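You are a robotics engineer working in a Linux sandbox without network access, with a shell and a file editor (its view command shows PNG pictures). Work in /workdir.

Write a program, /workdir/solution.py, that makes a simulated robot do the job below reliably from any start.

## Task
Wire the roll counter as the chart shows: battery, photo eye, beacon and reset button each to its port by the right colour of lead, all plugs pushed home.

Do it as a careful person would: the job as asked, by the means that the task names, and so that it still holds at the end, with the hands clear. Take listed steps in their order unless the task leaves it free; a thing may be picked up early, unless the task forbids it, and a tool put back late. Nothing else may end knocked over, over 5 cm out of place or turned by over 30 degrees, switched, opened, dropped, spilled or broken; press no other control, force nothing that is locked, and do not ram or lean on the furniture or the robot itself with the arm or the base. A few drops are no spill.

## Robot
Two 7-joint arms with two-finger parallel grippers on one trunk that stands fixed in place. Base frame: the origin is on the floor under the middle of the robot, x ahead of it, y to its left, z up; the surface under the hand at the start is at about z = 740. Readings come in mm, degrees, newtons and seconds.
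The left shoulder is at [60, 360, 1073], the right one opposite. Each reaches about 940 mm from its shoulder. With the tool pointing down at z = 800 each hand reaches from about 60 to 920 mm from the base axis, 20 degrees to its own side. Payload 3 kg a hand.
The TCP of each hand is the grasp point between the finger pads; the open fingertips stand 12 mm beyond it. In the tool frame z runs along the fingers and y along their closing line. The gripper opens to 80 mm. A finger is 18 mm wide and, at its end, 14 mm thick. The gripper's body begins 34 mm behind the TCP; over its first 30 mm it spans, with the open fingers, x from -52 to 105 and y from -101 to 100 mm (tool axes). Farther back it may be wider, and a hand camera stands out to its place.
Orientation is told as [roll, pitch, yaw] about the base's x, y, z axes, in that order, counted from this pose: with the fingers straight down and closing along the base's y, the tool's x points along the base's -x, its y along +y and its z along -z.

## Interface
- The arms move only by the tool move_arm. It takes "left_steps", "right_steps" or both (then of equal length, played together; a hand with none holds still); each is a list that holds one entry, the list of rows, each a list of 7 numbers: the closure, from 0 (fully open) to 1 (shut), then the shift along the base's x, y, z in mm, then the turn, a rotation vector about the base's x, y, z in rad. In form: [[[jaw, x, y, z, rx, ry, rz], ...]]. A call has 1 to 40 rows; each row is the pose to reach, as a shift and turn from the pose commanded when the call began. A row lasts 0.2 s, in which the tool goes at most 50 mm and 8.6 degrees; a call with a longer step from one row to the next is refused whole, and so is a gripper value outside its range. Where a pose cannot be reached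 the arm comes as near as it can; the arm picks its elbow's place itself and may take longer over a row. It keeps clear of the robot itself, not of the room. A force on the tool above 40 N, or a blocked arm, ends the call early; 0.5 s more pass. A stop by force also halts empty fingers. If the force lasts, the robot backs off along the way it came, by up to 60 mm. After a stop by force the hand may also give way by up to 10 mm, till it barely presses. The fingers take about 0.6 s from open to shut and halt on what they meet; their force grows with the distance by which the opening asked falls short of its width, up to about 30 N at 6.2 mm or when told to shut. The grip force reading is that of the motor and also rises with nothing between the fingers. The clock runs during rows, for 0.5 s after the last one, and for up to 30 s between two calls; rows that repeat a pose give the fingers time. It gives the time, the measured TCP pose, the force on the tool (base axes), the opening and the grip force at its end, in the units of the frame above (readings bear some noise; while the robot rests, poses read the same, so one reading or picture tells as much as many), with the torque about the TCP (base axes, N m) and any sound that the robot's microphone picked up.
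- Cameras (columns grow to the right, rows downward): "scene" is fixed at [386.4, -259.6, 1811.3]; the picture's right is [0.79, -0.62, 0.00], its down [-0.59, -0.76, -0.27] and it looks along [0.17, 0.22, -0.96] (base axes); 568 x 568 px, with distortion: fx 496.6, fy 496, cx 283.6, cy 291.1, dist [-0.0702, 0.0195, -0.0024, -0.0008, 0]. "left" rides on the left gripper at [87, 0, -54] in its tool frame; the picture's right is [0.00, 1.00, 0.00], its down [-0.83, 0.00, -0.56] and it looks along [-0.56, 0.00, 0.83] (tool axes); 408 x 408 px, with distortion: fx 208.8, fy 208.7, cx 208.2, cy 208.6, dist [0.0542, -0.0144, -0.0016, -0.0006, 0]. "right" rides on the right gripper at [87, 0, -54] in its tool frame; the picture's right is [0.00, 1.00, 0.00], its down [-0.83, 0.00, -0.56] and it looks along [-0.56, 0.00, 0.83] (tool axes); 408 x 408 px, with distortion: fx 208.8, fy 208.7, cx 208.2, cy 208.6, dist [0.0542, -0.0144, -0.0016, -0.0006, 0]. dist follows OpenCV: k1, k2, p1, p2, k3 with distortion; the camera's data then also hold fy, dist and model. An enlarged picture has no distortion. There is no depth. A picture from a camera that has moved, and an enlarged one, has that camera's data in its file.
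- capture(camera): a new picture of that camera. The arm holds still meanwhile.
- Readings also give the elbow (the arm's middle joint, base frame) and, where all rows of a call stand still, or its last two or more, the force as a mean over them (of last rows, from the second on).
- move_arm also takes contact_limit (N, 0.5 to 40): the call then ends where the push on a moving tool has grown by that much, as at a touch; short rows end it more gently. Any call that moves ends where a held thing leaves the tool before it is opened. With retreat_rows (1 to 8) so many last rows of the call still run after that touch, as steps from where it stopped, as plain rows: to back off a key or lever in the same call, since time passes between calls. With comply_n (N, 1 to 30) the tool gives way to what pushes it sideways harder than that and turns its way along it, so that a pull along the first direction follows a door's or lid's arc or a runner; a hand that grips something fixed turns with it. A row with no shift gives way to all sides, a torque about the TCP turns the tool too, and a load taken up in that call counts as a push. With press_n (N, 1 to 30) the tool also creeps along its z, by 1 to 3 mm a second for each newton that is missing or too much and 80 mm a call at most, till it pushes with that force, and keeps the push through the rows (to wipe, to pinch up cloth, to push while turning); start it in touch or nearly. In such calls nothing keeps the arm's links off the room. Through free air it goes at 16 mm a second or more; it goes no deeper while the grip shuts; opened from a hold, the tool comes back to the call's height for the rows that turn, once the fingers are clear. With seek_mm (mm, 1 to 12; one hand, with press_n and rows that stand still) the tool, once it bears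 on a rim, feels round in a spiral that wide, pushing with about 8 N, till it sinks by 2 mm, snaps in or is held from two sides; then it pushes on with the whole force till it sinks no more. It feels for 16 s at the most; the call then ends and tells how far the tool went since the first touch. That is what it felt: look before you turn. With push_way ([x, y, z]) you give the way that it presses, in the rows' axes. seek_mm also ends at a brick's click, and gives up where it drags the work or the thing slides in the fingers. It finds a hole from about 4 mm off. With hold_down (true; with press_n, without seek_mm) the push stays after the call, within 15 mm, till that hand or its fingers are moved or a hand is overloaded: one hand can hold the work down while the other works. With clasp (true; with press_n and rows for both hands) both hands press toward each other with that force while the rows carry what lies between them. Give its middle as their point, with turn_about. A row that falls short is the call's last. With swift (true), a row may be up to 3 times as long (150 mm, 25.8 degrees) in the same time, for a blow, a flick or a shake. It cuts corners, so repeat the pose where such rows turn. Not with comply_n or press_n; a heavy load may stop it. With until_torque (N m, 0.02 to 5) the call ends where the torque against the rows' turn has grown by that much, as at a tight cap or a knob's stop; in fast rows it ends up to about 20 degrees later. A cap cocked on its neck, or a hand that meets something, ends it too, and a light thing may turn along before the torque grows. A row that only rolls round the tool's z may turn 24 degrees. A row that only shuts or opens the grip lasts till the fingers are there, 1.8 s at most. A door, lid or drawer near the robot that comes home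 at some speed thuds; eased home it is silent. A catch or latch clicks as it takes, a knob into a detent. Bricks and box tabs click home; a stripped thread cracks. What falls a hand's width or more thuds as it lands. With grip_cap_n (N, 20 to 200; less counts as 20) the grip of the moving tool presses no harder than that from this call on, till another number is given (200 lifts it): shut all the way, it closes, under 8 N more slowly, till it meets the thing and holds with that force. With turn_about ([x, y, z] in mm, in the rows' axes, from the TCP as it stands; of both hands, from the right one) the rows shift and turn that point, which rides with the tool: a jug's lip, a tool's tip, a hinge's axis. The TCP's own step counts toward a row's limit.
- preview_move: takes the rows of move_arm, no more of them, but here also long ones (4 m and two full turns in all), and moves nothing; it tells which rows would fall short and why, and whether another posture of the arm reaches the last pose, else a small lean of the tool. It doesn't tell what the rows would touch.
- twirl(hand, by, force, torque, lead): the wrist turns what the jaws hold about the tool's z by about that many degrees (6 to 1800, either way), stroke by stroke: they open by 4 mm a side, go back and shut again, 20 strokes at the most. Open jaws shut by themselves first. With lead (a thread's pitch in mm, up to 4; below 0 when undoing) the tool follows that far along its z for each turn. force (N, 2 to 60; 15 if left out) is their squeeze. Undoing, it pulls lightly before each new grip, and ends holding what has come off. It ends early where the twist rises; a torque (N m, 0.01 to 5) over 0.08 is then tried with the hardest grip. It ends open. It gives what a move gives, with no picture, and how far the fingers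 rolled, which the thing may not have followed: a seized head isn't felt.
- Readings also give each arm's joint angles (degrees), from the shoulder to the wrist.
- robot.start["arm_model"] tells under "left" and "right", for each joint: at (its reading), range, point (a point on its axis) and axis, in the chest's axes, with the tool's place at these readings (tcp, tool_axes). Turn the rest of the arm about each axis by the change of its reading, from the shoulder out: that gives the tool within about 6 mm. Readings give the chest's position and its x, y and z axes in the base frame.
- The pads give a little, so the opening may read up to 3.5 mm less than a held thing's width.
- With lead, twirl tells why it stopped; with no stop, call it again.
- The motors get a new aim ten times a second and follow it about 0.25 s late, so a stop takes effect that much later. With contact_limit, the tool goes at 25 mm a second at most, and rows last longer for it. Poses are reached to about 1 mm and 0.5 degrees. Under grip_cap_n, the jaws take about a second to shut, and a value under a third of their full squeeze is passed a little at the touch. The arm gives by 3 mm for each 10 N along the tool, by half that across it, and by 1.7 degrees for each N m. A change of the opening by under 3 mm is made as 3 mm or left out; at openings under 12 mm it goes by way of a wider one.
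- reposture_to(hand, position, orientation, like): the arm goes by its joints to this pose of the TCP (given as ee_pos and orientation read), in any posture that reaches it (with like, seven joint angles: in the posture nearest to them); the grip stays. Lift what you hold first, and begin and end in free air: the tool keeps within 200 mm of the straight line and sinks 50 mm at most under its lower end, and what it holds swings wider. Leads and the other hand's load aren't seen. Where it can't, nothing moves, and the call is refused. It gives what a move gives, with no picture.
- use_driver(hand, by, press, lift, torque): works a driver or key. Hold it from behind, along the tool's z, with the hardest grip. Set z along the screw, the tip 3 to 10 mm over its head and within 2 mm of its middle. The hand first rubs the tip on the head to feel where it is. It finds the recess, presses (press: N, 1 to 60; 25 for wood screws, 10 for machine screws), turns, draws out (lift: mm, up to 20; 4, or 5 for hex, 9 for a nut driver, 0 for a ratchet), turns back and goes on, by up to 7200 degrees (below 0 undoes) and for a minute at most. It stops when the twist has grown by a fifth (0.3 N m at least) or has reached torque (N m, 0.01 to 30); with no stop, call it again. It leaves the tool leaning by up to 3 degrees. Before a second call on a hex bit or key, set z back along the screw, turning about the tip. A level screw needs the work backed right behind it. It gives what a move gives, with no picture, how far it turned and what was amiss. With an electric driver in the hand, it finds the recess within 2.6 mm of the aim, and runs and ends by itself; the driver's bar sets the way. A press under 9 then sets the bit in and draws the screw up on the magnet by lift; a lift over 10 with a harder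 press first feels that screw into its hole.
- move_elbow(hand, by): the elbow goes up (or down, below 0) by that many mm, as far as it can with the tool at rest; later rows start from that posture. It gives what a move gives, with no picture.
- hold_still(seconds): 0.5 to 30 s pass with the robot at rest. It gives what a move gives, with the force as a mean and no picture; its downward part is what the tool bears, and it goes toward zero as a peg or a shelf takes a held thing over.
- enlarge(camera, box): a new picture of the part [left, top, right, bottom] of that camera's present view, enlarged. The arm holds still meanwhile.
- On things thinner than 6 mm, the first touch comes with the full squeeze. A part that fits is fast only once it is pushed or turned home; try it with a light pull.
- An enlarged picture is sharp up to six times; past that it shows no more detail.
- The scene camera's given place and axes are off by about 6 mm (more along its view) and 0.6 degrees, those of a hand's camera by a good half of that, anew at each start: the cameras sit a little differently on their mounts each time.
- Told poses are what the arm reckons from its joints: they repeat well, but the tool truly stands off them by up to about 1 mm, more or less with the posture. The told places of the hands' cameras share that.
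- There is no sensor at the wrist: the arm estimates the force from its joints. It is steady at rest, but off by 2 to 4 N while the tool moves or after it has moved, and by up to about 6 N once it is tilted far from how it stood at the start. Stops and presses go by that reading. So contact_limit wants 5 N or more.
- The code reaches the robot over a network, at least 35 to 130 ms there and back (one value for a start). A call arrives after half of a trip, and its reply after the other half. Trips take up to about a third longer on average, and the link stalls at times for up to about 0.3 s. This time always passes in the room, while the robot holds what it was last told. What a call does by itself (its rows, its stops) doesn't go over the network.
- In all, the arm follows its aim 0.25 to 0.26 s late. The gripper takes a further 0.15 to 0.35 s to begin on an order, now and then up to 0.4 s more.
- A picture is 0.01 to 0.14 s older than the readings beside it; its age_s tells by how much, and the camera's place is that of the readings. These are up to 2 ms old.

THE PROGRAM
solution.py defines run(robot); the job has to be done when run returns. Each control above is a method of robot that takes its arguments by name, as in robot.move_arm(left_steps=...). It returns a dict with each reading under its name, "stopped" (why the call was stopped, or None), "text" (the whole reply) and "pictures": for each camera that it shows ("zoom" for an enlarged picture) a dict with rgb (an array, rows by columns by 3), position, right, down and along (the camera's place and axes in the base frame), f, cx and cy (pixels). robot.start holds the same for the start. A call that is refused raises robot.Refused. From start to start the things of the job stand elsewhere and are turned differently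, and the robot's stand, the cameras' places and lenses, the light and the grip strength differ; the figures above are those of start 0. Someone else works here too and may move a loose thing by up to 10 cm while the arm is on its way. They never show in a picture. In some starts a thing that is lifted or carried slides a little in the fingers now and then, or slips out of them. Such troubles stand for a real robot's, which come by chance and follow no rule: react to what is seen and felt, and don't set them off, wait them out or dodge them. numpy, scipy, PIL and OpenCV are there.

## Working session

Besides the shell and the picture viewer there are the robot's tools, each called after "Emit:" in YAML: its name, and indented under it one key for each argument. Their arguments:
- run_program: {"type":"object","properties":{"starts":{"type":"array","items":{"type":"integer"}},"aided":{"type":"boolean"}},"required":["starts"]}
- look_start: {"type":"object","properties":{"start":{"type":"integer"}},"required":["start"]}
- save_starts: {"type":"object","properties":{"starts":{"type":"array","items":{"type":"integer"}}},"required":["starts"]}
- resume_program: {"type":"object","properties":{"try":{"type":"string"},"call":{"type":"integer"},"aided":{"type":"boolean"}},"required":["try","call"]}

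Start 0 reads:
time: 0.0
left_ee_pos: [630.9, 240.7, 1028.2]
left_orientation: [0.0, -0.1, 0.0]
left_contact_force: [0.0, 0.0, 0.0]
left_torque: [0.0, 0.0, 0.0]
left_width: 80.2
left_grip_force: 0.1
left_joint angles: [6.6, 8.4, 5.4, 114.4, -0.9, 57.1, 12.5]
left_elbow: [185.9, 337.9, 1374.1]
right_ee_pos: [503.3, -176.2, 1044.1]
right_orientation: [0.0, 0.0, 0.0]
right_contact_force: [0.0, 0.0, 0.0]
right_torque: [0.0, 0.0, 0.0]
right_width: 80.2
right_grip_force: 0.1
right_joint angles: [16.8, -9.8, 5.6, 133.9, 1.2, 55.9, 21.7]
right_elbow: [83.9, -344.1, 1398.2]
chest position: [0.1, 0.2, 1073.0]
chest axes: [[1.0, 0.0, 0.0], [0.0, 1.0, 0.0], [0.0, 0.0, 1.0]]
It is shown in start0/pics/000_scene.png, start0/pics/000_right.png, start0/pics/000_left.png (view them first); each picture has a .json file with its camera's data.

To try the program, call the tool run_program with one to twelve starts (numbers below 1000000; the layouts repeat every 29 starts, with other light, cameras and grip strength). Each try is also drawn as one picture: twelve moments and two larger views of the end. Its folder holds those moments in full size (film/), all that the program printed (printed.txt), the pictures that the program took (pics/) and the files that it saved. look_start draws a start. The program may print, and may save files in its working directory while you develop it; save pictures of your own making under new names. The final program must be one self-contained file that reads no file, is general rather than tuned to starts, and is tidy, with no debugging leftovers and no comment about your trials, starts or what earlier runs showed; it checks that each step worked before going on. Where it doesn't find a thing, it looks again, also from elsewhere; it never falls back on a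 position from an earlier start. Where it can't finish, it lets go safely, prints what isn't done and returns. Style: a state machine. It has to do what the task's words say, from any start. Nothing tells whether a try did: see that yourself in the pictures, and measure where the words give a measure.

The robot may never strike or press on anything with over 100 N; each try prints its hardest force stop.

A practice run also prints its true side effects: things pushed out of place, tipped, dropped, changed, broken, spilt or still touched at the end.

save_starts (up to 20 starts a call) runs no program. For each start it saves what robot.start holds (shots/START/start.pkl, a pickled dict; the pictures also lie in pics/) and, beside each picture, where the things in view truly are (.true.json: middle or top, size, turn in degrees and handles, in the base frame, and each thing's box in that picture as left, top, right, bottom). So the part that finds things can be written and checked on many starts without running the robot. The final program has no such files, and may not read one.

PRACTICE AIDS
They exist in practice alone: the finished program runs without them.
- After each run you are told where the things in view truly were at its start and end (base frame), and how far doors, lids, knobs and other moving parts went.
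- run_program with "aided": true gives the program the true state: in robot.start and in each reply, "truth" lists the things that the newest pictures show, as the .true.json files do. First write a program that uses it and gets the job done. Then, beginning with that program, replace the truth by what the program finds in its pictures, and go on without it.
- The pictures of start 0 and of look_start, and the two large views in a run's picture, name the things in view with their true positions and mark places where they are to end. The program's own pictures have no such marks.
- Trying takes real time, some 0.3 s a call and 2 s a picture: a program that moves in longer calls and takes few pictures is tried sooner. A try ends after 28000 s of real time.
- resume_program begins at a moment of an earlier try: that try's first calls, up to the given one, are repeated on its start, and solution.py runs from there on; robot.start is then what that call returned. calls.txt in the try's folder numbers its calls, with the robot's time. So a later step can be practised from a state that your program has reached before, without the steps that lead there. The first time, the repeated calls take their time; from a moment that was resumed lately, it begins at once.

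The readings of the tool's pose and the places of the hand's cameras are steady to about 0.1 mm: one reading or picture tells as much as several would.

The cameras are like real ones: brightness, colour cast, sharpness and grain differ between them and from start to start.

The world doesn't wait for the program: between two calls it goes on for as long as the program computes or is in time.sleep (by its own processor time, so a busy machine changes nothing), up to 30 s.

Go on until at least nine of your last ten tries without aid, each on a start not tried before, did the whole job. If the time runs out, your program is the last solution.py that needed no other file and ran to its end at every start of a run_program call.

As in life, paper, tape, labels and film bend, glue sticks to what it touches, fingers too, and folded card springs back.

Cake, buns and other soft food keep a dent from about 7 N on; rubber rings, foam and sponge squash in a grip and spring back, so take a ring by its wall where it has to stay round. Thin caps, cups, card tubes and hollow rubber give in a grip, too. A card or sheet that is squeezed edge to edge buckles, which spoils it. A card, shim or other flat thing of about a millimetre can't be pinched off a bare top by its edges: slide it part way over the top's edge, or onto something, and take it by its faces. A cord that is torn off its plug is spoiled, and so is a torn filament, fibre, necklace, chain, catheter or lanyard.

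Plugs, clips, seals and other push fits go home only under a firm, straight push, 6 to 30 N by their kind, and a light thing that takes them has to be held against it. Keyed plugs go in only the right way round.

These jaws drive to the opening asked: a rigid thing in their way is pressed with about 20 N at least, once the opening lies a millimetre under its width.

```bash
cd /workdir && ls -laR . | head -50 && cat start0/pics/*.json && nproc && free -g && python3 -c "import cv2, scipy, numpy; print(cv2.__version__, scipy.__version__, numpy.__version__)"
```

```text
.:
total 16
drwxr-xr-x  4 agent agent 4096 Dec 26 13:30 .
drwxr-xr-x 22 root  root  4096 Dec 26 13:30 ..
drwxr-xr-x  2 agent agent 4096 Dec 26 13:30 pics
drwxr-xr-x  3 agent agent 4096 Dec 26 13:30 start0

./pics:
total 8
drwxr-xr-x 2 agent agent 4096 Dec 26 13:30 .
drwxr-xr-x 4 agent agent 4096 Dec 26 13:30 ..

./start0:
total 12
drwxr-xr-x 3 agent agent 4096 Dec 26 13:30 .
drwxr-xr-x 4 agent agent 4096 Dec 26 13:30 ..
drwxr-xr-x 2 agent agent 4096 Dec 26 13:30 pics

./start0/pics:
total 980
drwxr-xr-x 2 agent agent   4096 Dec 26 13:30 .
drwxr-xr-x 3 agent agent   4096 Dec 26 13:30 ..
-rw-r--r-- 1 agent agent    268 Jan  1  1970 000_left.json
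-rw-r--r-- 1 agent agent 243841 Jan  1  1970 000_left.png
-rw-r--r-- 1 agent agent    274 Jan  1  1970 000_right.json
-rw-r--r-- 1 agent agent 238287 Jan  1  1970 000_right.png
-rw-r--r-- 1 agent agent    277 Jan  1  1970 000_scene.json
-rw-r--r-- 1 agent agent 494476 Jan  1  1970 000_scene.png
{"position": [545.1, 240.7, 1081.9], "right": [-0.0001, 1.0, -0.0], "down": [0.8257, 0.0001, 0.5641], "along": [0.5641, 0.0, -0.8257], "f": 208.8, "cx": 208.2, "cy": 208.6, "fy": 208.7, "dist": [0.0542, -0.0144, -0.0016, -0.0006, 0], "model": "radial", "age_s": 0.045}{"position": [416.3, -175.9, 1097.6], "right": [0.001, 1.0, 0.0005], "down": [0.8265, -0.0011, 0.5629], "along": [0.5629, -0.0002, -0.8265], "f": 208.8, "cx": 208.2, "cy": 208.6, "fy": 208.7, "dist": [0.0542, -0.0144, -0.0016, -0.0006, 0], "model": "radial", "age_s": 0.054}{"position": [386.4, -259.6, 1811.3], "right": [0.7884, -0.6152, 0.0], "down": [-0.5915, -0.7581, -0.2745], "along": [0.1689, 0.2164, -0.9616], "f": 496.6, "cx": 283.6, "cy": 291.1, "fy": 496.0, "dist": [-0.0702, 0.0195, -0.0024, -0.0008, 0], "model": "radial", "age_s": 0.087}2
               total        used        free      shared  buff/cache   available
Mem:               3           0           3           0           0           3
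Swap:              0           0           0
4.12.0 1.16.1 2.3.5
```

View /workdir/start0/pics/000_scene.png

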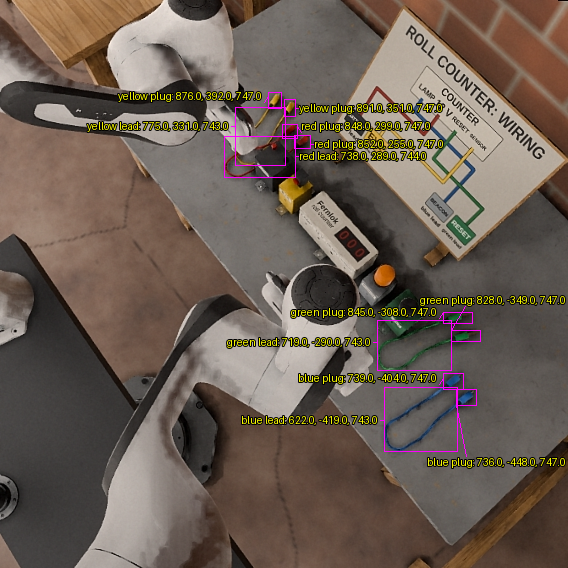

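View /workdir/start0/pics/000_right.png

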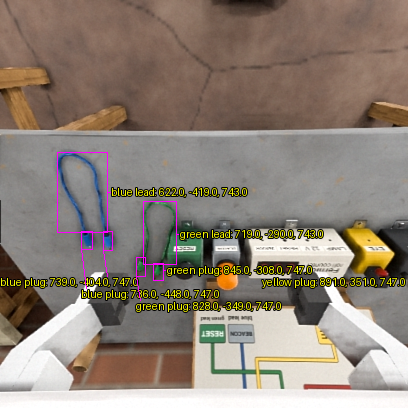

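View /workdir/start0/pics/000_left.png

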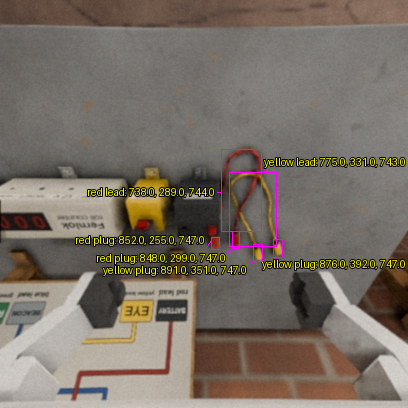

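Emit:
save_starts:
  starts: [0,1,2,3,4,5,6,7,8,9,10,11,12,13,14,15,16,17,18,19]

```text
shots/0: start.pkl, pics/000_scene.true.json, pics/000_right.true.json, pics/000_left.true.json
shots/1: start.pkl, pics/000_scene.true.json, pics/000_right.true.json, pics/000_left.true.json
shots/2: start.pkl, pics/000_scene.true.json, pics/000_right.true.json, pics/000_left.true.json
shots/3: start.pkl, pics/000_scene.true.json, pics/000_right.true.json, pics/000_left.true.json
shots/4: start.pkl, pics/000_scene.true.json, pics/000_right.true.json, pics/000_left.true.json
shots/5: start.pkl, pics/000_scene.true.json, pics/000_right.true.json, pics/000_left.true.json
shots/6: start.pkl, pics/000_scene.true.json, pics/000_right.true.json, pics/000_left.true.json
shots/7: start.pkl, pics/000_scene.true.json, pics/000_right.true.json, pics/000_left.true.json
shots/8: start.pkl, pics/000_scene.true.json, pics/000_right.true.json, pics/000_left.true.json
shots/9: start.pkl, pics/000_scene.true.json, pics/000_right.true.json, pics/000_left.true.json
shots/10: start.pkl, pics/000_scene.true.json, pics/000_right.true.json, pics/000_left.true.json
shots/11: start.pkl, pics/000_scene.true.json, pics/000_right.true.json, pics/000_left.true.json
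shots/12: start.pkl, pics/000_scene.true.json, pics/000_right.true.json, pics/000_left.true.json
shots/13: start.pkl, pics/000_scene.true.json, pics/000_right.true.json, pics/000_left.true.json
shots/14: start.pkl, pics/000_scene.true.json, pics/000_right.true.json, pics/000_left.true.json
shots/15: start.pkl, pics/000_scene.true.json, pics/000_right.true.json, pics/000_left.true.json
shots/16: start.pkl, pics/000_scene.true.json, pics/000_right.true.json, pics/000_left.true.json
shots/17: start.pkl, pics/000_scene.true.json, pics/000_right.true.json, pics/000_left.true.json
shots/18: start.pkl, pics/000_scene.true.json, pics/000_right.true.json, pics/000_left.true.json
shots/19: start.pkl, pics/000_scene.true.json, pics/000_right.true.json, pics/000_left.true.json
```

Emit:
look_start:
  start: 1

```text
time: 0.0
left_ee_pos: [671.7, 132.6, 1037.1]
left_orientation: [0.0, 0.0, 0.1]
left_contact_force: [0.0, 0.0, 0.0]
left_torque: [0.0, 0.0, 0.0]
left_width: 80.0
left_grip_force: 0.0
left_joint angles: [18.2, 19.8, 2.6, 96.8, -1.0, 63.4, 21.1]
left_elbow: [234.1, 299.0, 1341.9]
right_ee_pos: [519.2, -254.3, 1109.9]
right_orientation: [0.0, 0.0, 0.0]
right_contact_force: [0.0, 0.0, 0.0]
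right_torque: [0.0, 0.0, 0.0]
right_width: 80.0
right_grip_force: 0.0
right_joint angles: [7.0, -14.9, 5.5, 129.1, 1.6, 65.8, 11.7]
right_elbow: [57.0, -352.1, 1398.9]
chest position: [-0.1, 0.1, 1072.9]
chest axes: [[1.0, 0.0004, 0.0], [-0.0004, 1.0, 0.0], [0.0, 0.0, 1.0]]
pictures: runs/002_start1/pics/000_scene.png, runs/002_start1/pics/000_right.png, runs/002_start1/pics/000_left.png
```

```bash
cd /workdir && ls -R shots/0 runs && cat shots/0/pics/000_scene.true.json && python3 -c "
import pickle
d=pickle.load(open('shots/0/start.pkl','rb'))
for k,v in d.items():
    if k=='pictures':
        for c,p in v.items(): print(c,{a:(b if a!='rgb' else b.shape) for a,b in p.items()})
    else: print(k,':',v)
"
```

```text
runs:
002_start1

runs/002_start1:
pics

runs/002_start1/pics:
000_left.json
000_left.png
000_right.json
000_right.png
000_scene.json
000_scene.png

shots/0:
pics
start.pkl

shots/0/pics:
000_left.json
000_left.png
000_left.true.json
000_right.json
000_right.png
000_right.true.json
000_scene.json
000_scene.png
000_scene.true.json
{"time_s": 0.0, "things": [{"name": "blue lead", "centre": [622.0, -419.0, 743.0], "corners": [[547.0, -433.0, 742.0], [711.0, -447.0, 747.0], [714.0, -403.0, 747.0], [558.0, -389.0, 742.0]], "top_z": 747.0, "box": [384, 387, 457, 451]}, {"name": "blue plug", "centre": [739.0, -404.0, 747.0], "size": [14.0, 14.0, 54.0], "yaw": -94.0, "tilt": 90, "foot_top_z": [740.0, 754.0], "box": [443, 373, 463, 389]}, {"name": "blue plug", "centre": [736.0, -448.0, 747.0], "size": [14.0, 14.0, 54.0], "yaw": -94.0, "tilt": 90, "foot_top_z": [740.0, 754.0], "box": [456, 389, 476, 405]}, {"name": "red lead", "centre": [738.0, 289.0, 744.0], "corners": [[664.0, 286.0, 742.0], [829.0, 253.0, 747.0], [825.0, 297.0, 747.0], [667.0, 322.0, 744.0]], "top_z":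 747.0, "box": [224, 136, 295, 177]}, {"name": "red plug", "centre": [848.0, 299.0, 747.0], "size": [14.0, 14.0, 50.0], "yaw": -85.0, "tilt": 90, "foot_top_z": [740.0, 754.0], "box": [282, 124, 297, 138]}, {"name": "red plug", "centre": [852.0, 255.0, 747.0], "size": [14.0, 14.0, 50.0], "yaw": -85.0, "tilt": 90, "foot_top_z": [740.0, 754.0], "box": [294, 135, 310, 148]}, {"name": "green lead", "centre": [719.0, -290.0, 743.0], "corners": [[642.0, -292.0, 742.0], [798.0, -336.0, 747.0], [814.0, -295.0, 747.0], [660.0, -252.0, 742.0]], "top_z": 747.0, "box": [377, 320, 451, 370]}, {"name": "green plug", "centre": [845.0, -308.0, 747.0], "size": [14.0, 14.0, 70.0], "yaw": -112.0, "tilt": 90, "foot_top_z": [740.0, 754.0], "box": [443, 312, 472, 323]}, {"name": "green plug", "centre": [828.0, -349.0, 747.0], "size": [14.0, 14.0, 70.0], "yaw": -112.0, "tilt": 90, "foot_top_z": [740.0, 754.0], "box": [451, 330, 480, 341]}, {"name": "yellow lead", "centre": [775.0, 331.0, 743.0], "corners": [[702.0, 327.0, 742.0], [717.0, 284.0, 742.0], [868.0, 343.0, 747.0], [852.0, 384.0, 747.0]], "top_z": 747.0, "box": [235, 107, 285, 165]}, {"name": "yellow plug", "centre": [876.0, 392.0, 747.0], "size": [14.0, 14.0, 54.0], "yaw": -69.0, "tilt": 90, "foot_top_z": [740.0, 754.0], "box": [268, 92, 281, 108]}, {"name": "yellow plug", "centre": [891.0, 351.0, 747.0], "size": [14.0, 14.0, 54.0], "yaw": -69.0, "tilt": 90, "foot_top_z": [740.0, 754.0], "box": [284, 99, 295, 116]}]}stopped : None
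text : time: 0.0
left_ee_pos: [630.9, 240.7, 1028.2]
left_orientation: [0.0, -0.1, 0.0]
left_contact_force: [0.0, 0.0, 0.0]
left_torque: [0.0, 0.0, 0.0]
left_width: 80.2
left_grip_force: 0.1
left_joint angles: [6.6, 8.4, 5.4, 114.4, -0.9, 57.1, 12.5]
left_elbow: [185.9, 337.9, 1374.1]
right_ee_pos: [503.3, -176.2, 1044.1]
right_orientation: [0.0, 0.0, 0.0]
right_contact_force: [0.0, 0.0, 0.0]
right_torque: [0.0, 0.0, 0.0]
right_width: 80.2
right_grip_force: 0.1
right_joint angles: [16.8, -9.8, 5.6, 133.9, 1.2, 55.9, 21.7]
right_elbow: [83.9, -344.1, 1398.2]
chest position: [0.1, 0.2, 1073.0]
chest axes: [[1.0, 0.0, 0.0], [0.0, 1.0, 0.0], [0.0, 0.0, 1.0]]
time : 0.0
left_ee_pos : [630.9, 240.7, 1028.2]
left_orientation : [0.0, -0.1, 0.0]
left_contact_force : [0.0, 0.0, 0.0]
left_torque : [0.0, 0.0, 0.0]
left_width : 80.2
left_grip_force : 0.1
left_joint angles : [6.6, 8.4, 5.4, 114.4, -0.9, 57.1, 12.5]
left_elbow : [185.9, 337.9, 1374.1]
right_ee_pos : [503.3, -176.2, 1044.1]
right_orientation : [0.0, 0.0, 0.0]
right_contact_force : [0.0, 0.0, 0.0]
right_torque : [0.0, 0.0, 0.0]
right_width : 80.2
right_grip_force : 0.1
right_joint angles : [16.8, -9.8, 5.6, 133.9, 1.2, 55.9, 21.7]
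right_elbow : [83.9, -344.1, 1398.2]
chest position : [0.1, 0.2, 1073.0]
chest axes : [[1.0, 0.0, 0.0], [0.0, 1.0, 0.0], [0.0, 0.0, 1.0]]
scene {'position': array([ 386.4, -259.6, 1811.3]), 'right': array([ 0.7884, -0.6152,  0.    ]), 'down': array([-0.5915, -0.7581, -0.2745]), 'along': array([ 0.1689,  0.2164, -0.9616]), 'f': 496.6, 'cx': 283.6, 'cy': 291.1, 'fy': 496.0, 'dist': array([-0.0702,  0.0195, -0.0024, -0.0008,  0.    ]), 'model': 'radial', 'age_s': 0.087, 'rgb': (568, 568, 3)}
right {'position': array([ 416.3, -175.9, 1097.6]), 'right': array([1.e-03, 1.e+00, 5.e-04]), 'down': array([ 0.8265, -0.0011,  0.5629]), 'along': array([ 5.629e-01, -2.000e-04, -8.265e-01]), 'f': 208.8, 'cx': 208.2, 'cy': 208.6, 'fy': 208.7, 'dist': array([ 0.0542, -0.0144, -0.0016, -0.0006,  0.    ]), 'model': 'radial', 'age_s': 0.054, 'rgb': (408, 408, 3)}
left {'position': array([ 545.1,  240.7, 1081.9]), 'right': array([-1.e-04,  1.e+00, -0.e+00]), 'down': array([8.257e-01, 1.000e-04, 5.641e-01]), 'along': array([ 0.5641,  0.    , -0.8257]), 'f': 208.8, 'cx': 208.2, 'cy': 208.6, 'fy': 208.7, 'dist': array([ 0.0542, -0.0144, -0.0016, -0.0006,  0.    ]), 'model': 'radial', 'age_s': 0.045, 'rgb': (408, 408, 3)}
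arm_model : {'left': {'at': [6.6, 8.37, 5.39, 114.44, -0.9, 57.15, 12.46], 'range': [[-164.0, 164.0], [-99.0, 99.0], [-164.0, 164.0], [6.0, 174.0], [-164.0, 164.0], [-33.0, 179.0], [-209.0, 119.0]], 'point': [[60.0, 360.0, 0.0], [60.0, 360.0, 0.0], [105.7, 354.7, 312.6], [185.5, 337.7, 300.7], [544.7, 259.8, 162.2], [544.7, 259.8, 162.2], [630.8, 240.8, 55.3]], 'axis': [[0.0, 0.0, -1.0], [0.1149, 0.9934, 0.0], [-0.1446, 0.0167, -0.9893], [0.2067, 0.9783, -0.0137], [-0.8211, 0.1811, 0.5413], [0.2151, 0.9766, -0.0004], [-0.0013, 0.0007, 1.0]], 'slides': [False, False, False, False, False, False, False], 'tcp': [630.9, 240.8, -44.7], 'tool_axes': [[-1.0, -0.0007, -0.0013], [-0.0007, 1.0, -0.0007], [0.0013, -0.0007, -1.0]]}, 'right': {'at': [16.8, -9.8, 5.58, 133.9, 1.15, 55.88, 21.69], 'range': [[-164.0, 164.0], [-99.0, 99.0], [-164.0, 164.0], [6.0, 174.0], [-164.0, 164.0], [-33.0, 179.0], [-209.0, 119.0]], 'point': [[60.0, -360.0, 0.0], [60.0, -360.0, 0.0], [8.5, -375.5, 311.4], [83.7, -344.5, 325.4], [421.5, -208.6, 178.1], [421.5, -208.6, 178.1], [503.3, -176.1, 71.1]], 'axis': [[0.0, 0.0, 1.0], [-0.289, 0.9573, 0.0], [-0.1629, -0.0492, 0.9854], [-0.3793, 0.9251, -0.0165], [0.7693, 0.3054, -0.5612], [-0.3689, 0.9295, 0.0001], [-0.0003, 0.0, -1.0]], 'slides': [False, False, False, False, False, False, False], 'tcp': [503.2, -176.1, -28.9], 'tool_axes': [[-1.0, 0.0008, 0.0003], [0.0008, 1.0, 0.0], [-0.0003, 0.0, -1.0]]}}
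```

Emit:
save_starts:
  starts: [20,21,22,23,24,25,26,27,28]

```text
shots/20: start.pkl, pics/000_scene.true.json, pics/000_right.true.json, pics/000_left.true.json
shots/21: start.pkl, pics/000_scene.true.json, pics/000_right.true.json, pics/000_left.true.json
shots/22: start.pkl, pics/000_scene.true.json, pics/000_right.true.json, pics/000_left.true.json
shots/23: start.pkl, pics/000_scene.true.json, pics/000_right.true.json, pics/000_left.true.json
shots/24: start.pkl, pics/000_scene.true.json, pics/000_right.true.json, pics/000_left.true.json
shots/25: start.pkl, pics/000_scene.true.json, pics/000_right.true.json, pics/000_left.true.json
shots/26: start.pkl, pics/000_scene.true.json, pics/000_right.true.json, pics/000_left.true.json
shots/27: start.pkl, pics/000_scene.true.json, pics/000_right.true.json, pics/000_left.true.json
shots/28: start.pkl, pics/000_scene.true.json, pics/000_right.true.json, pics/000_left.true.json
```

```bash
cd /workdir && mkdir -p view && python3 -c "
import pickle, numpy as np, cv2
for g in range(0,29,6):
    ims=[]
    for s in range(g,g+6):
        if s<29:
            d=pickle.load(open(f'shots/{s}/start.pkl','rb'))
            im=d['pictures']['scene']['rgb'].copy()
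            im=cv2.resize(im,(568,568))
        else: im=np.zeros((568,568,3),np.uint8)
        cv2.putText(im,str(s),(5,25),0,1,(255,255,0),2)
        ims.append(im)
    M=np.vstack([np.hstack(ims[:3]),np.hstack(ims[3:])])
    cv2.imwrite(f'view/m{g}.png',M[...,::-1])
for s in range(29):
    d=pickle.load(open(f'shots/{s}/start.pkl','rb'))
    p=d['pictures']
    print(s,p['scene']['position'],p['scene']['along'],p['scene']['f'],p['scene']['rgb'].shape,p['left']['f'],p['left']['rgb'].shape,d['left_ee_pos'],d['right_ee_pos'],d['chest position'])
"
```

```text
0 [ 386.4 -259.6 1811.3] [ 0.1689  0.2164 -0.9616] 496.6 (568, 568, 3) 208.8 (408, 408, 3) [630.9, 240.7, 1028.2] [503.3, -176.2, 1044.1] [0.1, 0.2, 1073.0]
1 [  98.1 -750.3 1293.8] [ 0.6124  0.6482 -0.4526] 438.0 (568, 568, 3) 208.8 (408, 408, 3) [671.7, 132.6, 1037.1] [519.2, -254.3, 1109.9] [-0.1, 0.1, 1072.9]
2 [  94.1 -559.1 1271.8] [ 0.6724  0.6164 -0.4099] 562.3 (568, 568, 3) 208.8 (408, 408, 3) [589.9, 296.2, 1059.9] [650.2, -130.0, 1082.8] [0.1, -0.2, 1072.9]
3 [-383.9 1191.2 1591.4] [ 0.6306 -0.6358 -0.445 ] 714.2 (568, 568, 3) 208.8 (408, 408, 3) [548.8, 180.0, 1084.5] [559.3, -201.4, 1040.4] [-0.0, 0.1, 1073.1]
4 [  37.2  576.3 1228.1] [ 0.7013 -0.6066 -0.3744] 534.4 (568, 568, 3) 208.8 (408, 408, 3) [615.8, 172.0, 1111.7] [493.5, -237.3, 1045.9] [-0.2, -0.0, 1072.9]
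5 [ -149.2 -1059.3  1151.2] [ 0.6808  0.7016 -0.2104] 714.2 (568, 568, 3) 208.8 (408, 408, 3) [524.1, 200.1, 1031.5] [625.9, -202.1, 1025.0] [-0.1, 0.2, 1073.1]
6 [ 372.6  240.4 1880.8] [ 0.1994 -0.1686 -0.9653] 475.0 (568, 568, 3) 208.8 (408, 408, 3) [557.5, 297.4, 1046.5] [553.2, -172.6, 1035.3] [-0.0, -0.2, 1073.1]
7 [-151.1 -928.3 1388.1] [ 0.6686  0.6319 -0.392 ] 714.2 (568, 568, 3) 208.8 (408, 408, 3) [608.7, 200.1, 1110.5] [581.5, -259.3, 1050.4] [-0.2, -0.0, 1072.9]
8 [ 372.9 -802.4 1583.3] [ 0.3753  0.5875 -0.7169] 588.0 (568, 568, 3) 208.8 (408, 408, 3) [574.8, 161.0, 1028.2] [457.3, -265.0, 1093.6] [0.0, -0.2, 1072.8]
9 [ 216.5 1193.3 1245.5] [ 0.394  -0.8735 -0.2859] 682.0 (568, 568, 3) 208.8 (408, 408, 3) [630.6, 219.5, 1012.7] [647.8, -210.5, 1098.9] [-0.2, -0.2, 1072.9]
10 [  11.8  606.7 1275.8] [ 0.7137 -0.5767 -0.3976] 536.0 (568, 568, 3) 208.8 (408, 408, 3) [603.1, 209.5, 1030.3] [486.0, -248.3, 1027.2] [-0.0, -0.1, 1073.1]
11 [ -251.4 -1047.   1880.9] [ 0.6064  0.5564 -0.5681] 714.2 (568, 568, 3) 208.8 (408, 408, 3) [604.5, 285.7, 1037.3] [503.4, -176.5, 1105.7] [0.1, -0.1, 1073.1]
12 [ 391.8  163.5 1816.2] [ 0.2415 -0.2392 -0.9405] 463.9 (568, 568, 3) 208.8 (408, 408, 3) [620.7, 170.2, 1021.3] [593.1, -316.2, 1118.4] [-0.1, 0.1, 1072.9]
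13 [ 442.4  305.8 1836.1] [ 0.1157 -0.1983 -0.9733] 493.3 (568, 568, 3) 208.8 (408, 408, 3) [538.2, 283.8, 1053.1] [605.2, -235.5, 1061.2] [0.1, -0.1, 1073.0]
14 [ 233.1 -912.8 1214.4] [ 0.4681  0.7853 -0.4052] 513.7 (568, 568, 3) 208.8 (408, 408, 3) [503.0, 149.4, 1055.8] [587.1, -338.8, 1071.5] [-0.1, 0.1, 1073.0]
15 [ 419.  -344.4 1809.9] [ 0.1687  0.1812 -0.9689] 493.7 (568, 568, 3) 208.8 (408, 408, 3) [579.1, 167.6, 1039.0] [485.5, -278.5, 1116.8] [0.1, -0.3, 1073.1]
16 [  98.6  791.8 1187.2] [ 0.5993 -0.7289 -0.331 ] 481.4 (568, 568, 3) 208.8 (408, 408, 3) [441.5, 277.6, 1080.9] [611.8, -226.1, 1075.9] [0.1, 0.1, 1072.9]
17 [ 385.8  231.7 1876.1] [ 0.229  -0.0916 -0.9691] 487.2 (568, 568, 3) 208.8 (408, 408, 3) [471.5, 232.6, 1078.3] [527.2, -163.4, 1019.1] [0.0, 0.0, 1073.1]
18 [ 414.3  -83.1 1859.4] [ 0.3035 -0.0159 -0.9527] 440.2 (568, 568, 3) 208.8 (408, 408, 3) [530.6, 143.1, 1094.0] [460.6, -345.2, 1032.2] [0.1, 0.1, 1072.9]
19 [ 396.1 -164.8 1835.9] [ 0.2161  0.0903 -0.9722] 437.9 (568, 568, 3) 208.8 (408, 408, 3) [528.9, 240.9, 1077.5] [494.5, -164.3, 1106.0] [-0.1, 0.1, 1073.0]
20 [-148.9 -955.1 1249.8] [ 0.6458  0.7083 -0.285 ] 591.0 (568, 568, 3) 208.8 (408, 408, 3) [550.4, 204.9, 1110.7] [585.4, -230.0, 1067.0] [-0.2, -0.0, 1073.0]
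21 [  40.4 -673.5 1090. ] [ 0.7243  0.6415 -0.2528] 559.1 (568, 568, 3) 208.8 (408, 408, 3) [553.8, 285.3, 1043.9] [553.6, -265.0, 1029.9] [0.1, -0.2, 1072.8]
22 [-177.9 -917.5 1384.4] [ 0.6526  0.6289 -0.4226] 714.1 (568, 568, 3) 208.8 (408, 408, 3) [495.6, 264.8, 1076.8] [520.1, -220.7, 1065.2] [-0.0, 0.0, 1072.8]
23 [-167.1  966.1 1281. ] [ 0.6413 -0.6891 -0.3376] 607.8 (568, 568, 3) 208.8 (408, 408, 3) [550.3, 325.7, 1115.4] [635.0, -249.2, 1021.7] [-0.1, 0.2, 1072.9]
24 [ 351.8 -194.6 1825.8] [ 0.2639  0.1253 -0.9564] 467.4 (568, 568, 3) 208.8 (408, 408, 3) [500.9, 171.8, 1074.8] [502.6, -236.7, 1038.6] [-0.1, -0.1, 1072.9]
25 [  84.4 -929.9 1581. ] [ 0.4631  0.6804 -0.568 ] 714.2 (568, 568, 3) 208.8 (408, 408, 3) [540.2, 330.7, 1080.2] [605.8, -145.9, 1052.9] [-0.1, -0.1, 1073.1]
26 [-106.6 -839.7 1639.3] [ 0.6043  0.5203 -0.6034] 714.2 (568, 568, 3) 208.8 (408, 408, 3) [642.3, 200.2, 1107.6] [520.3, -217.6, 1115.5] [-0.0, -0.1, 1072.8]
27 [  46.7 -834.4 1164.6] [ 0.6611  0.6932 -0.2871] 447.2 (568, 568, 3) 208.8 (408, 408, 3) [549.0, 140.9, 1110.8] [479.1, -346.6, 1047.8] [0.0, -0.0, 1073.1]
28 [ 8.0000e-01 -6.8440e+02  1.1835e+03] [ 0.6908  0.6157 -0.3791] 425.7 (568, 568, 3) 208.8 (408, 408, 3) [550.0, 207.6, 1026.6] [548.7, -313.0, 1069.7] [-0.0, -0.3, 1072.9]
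```

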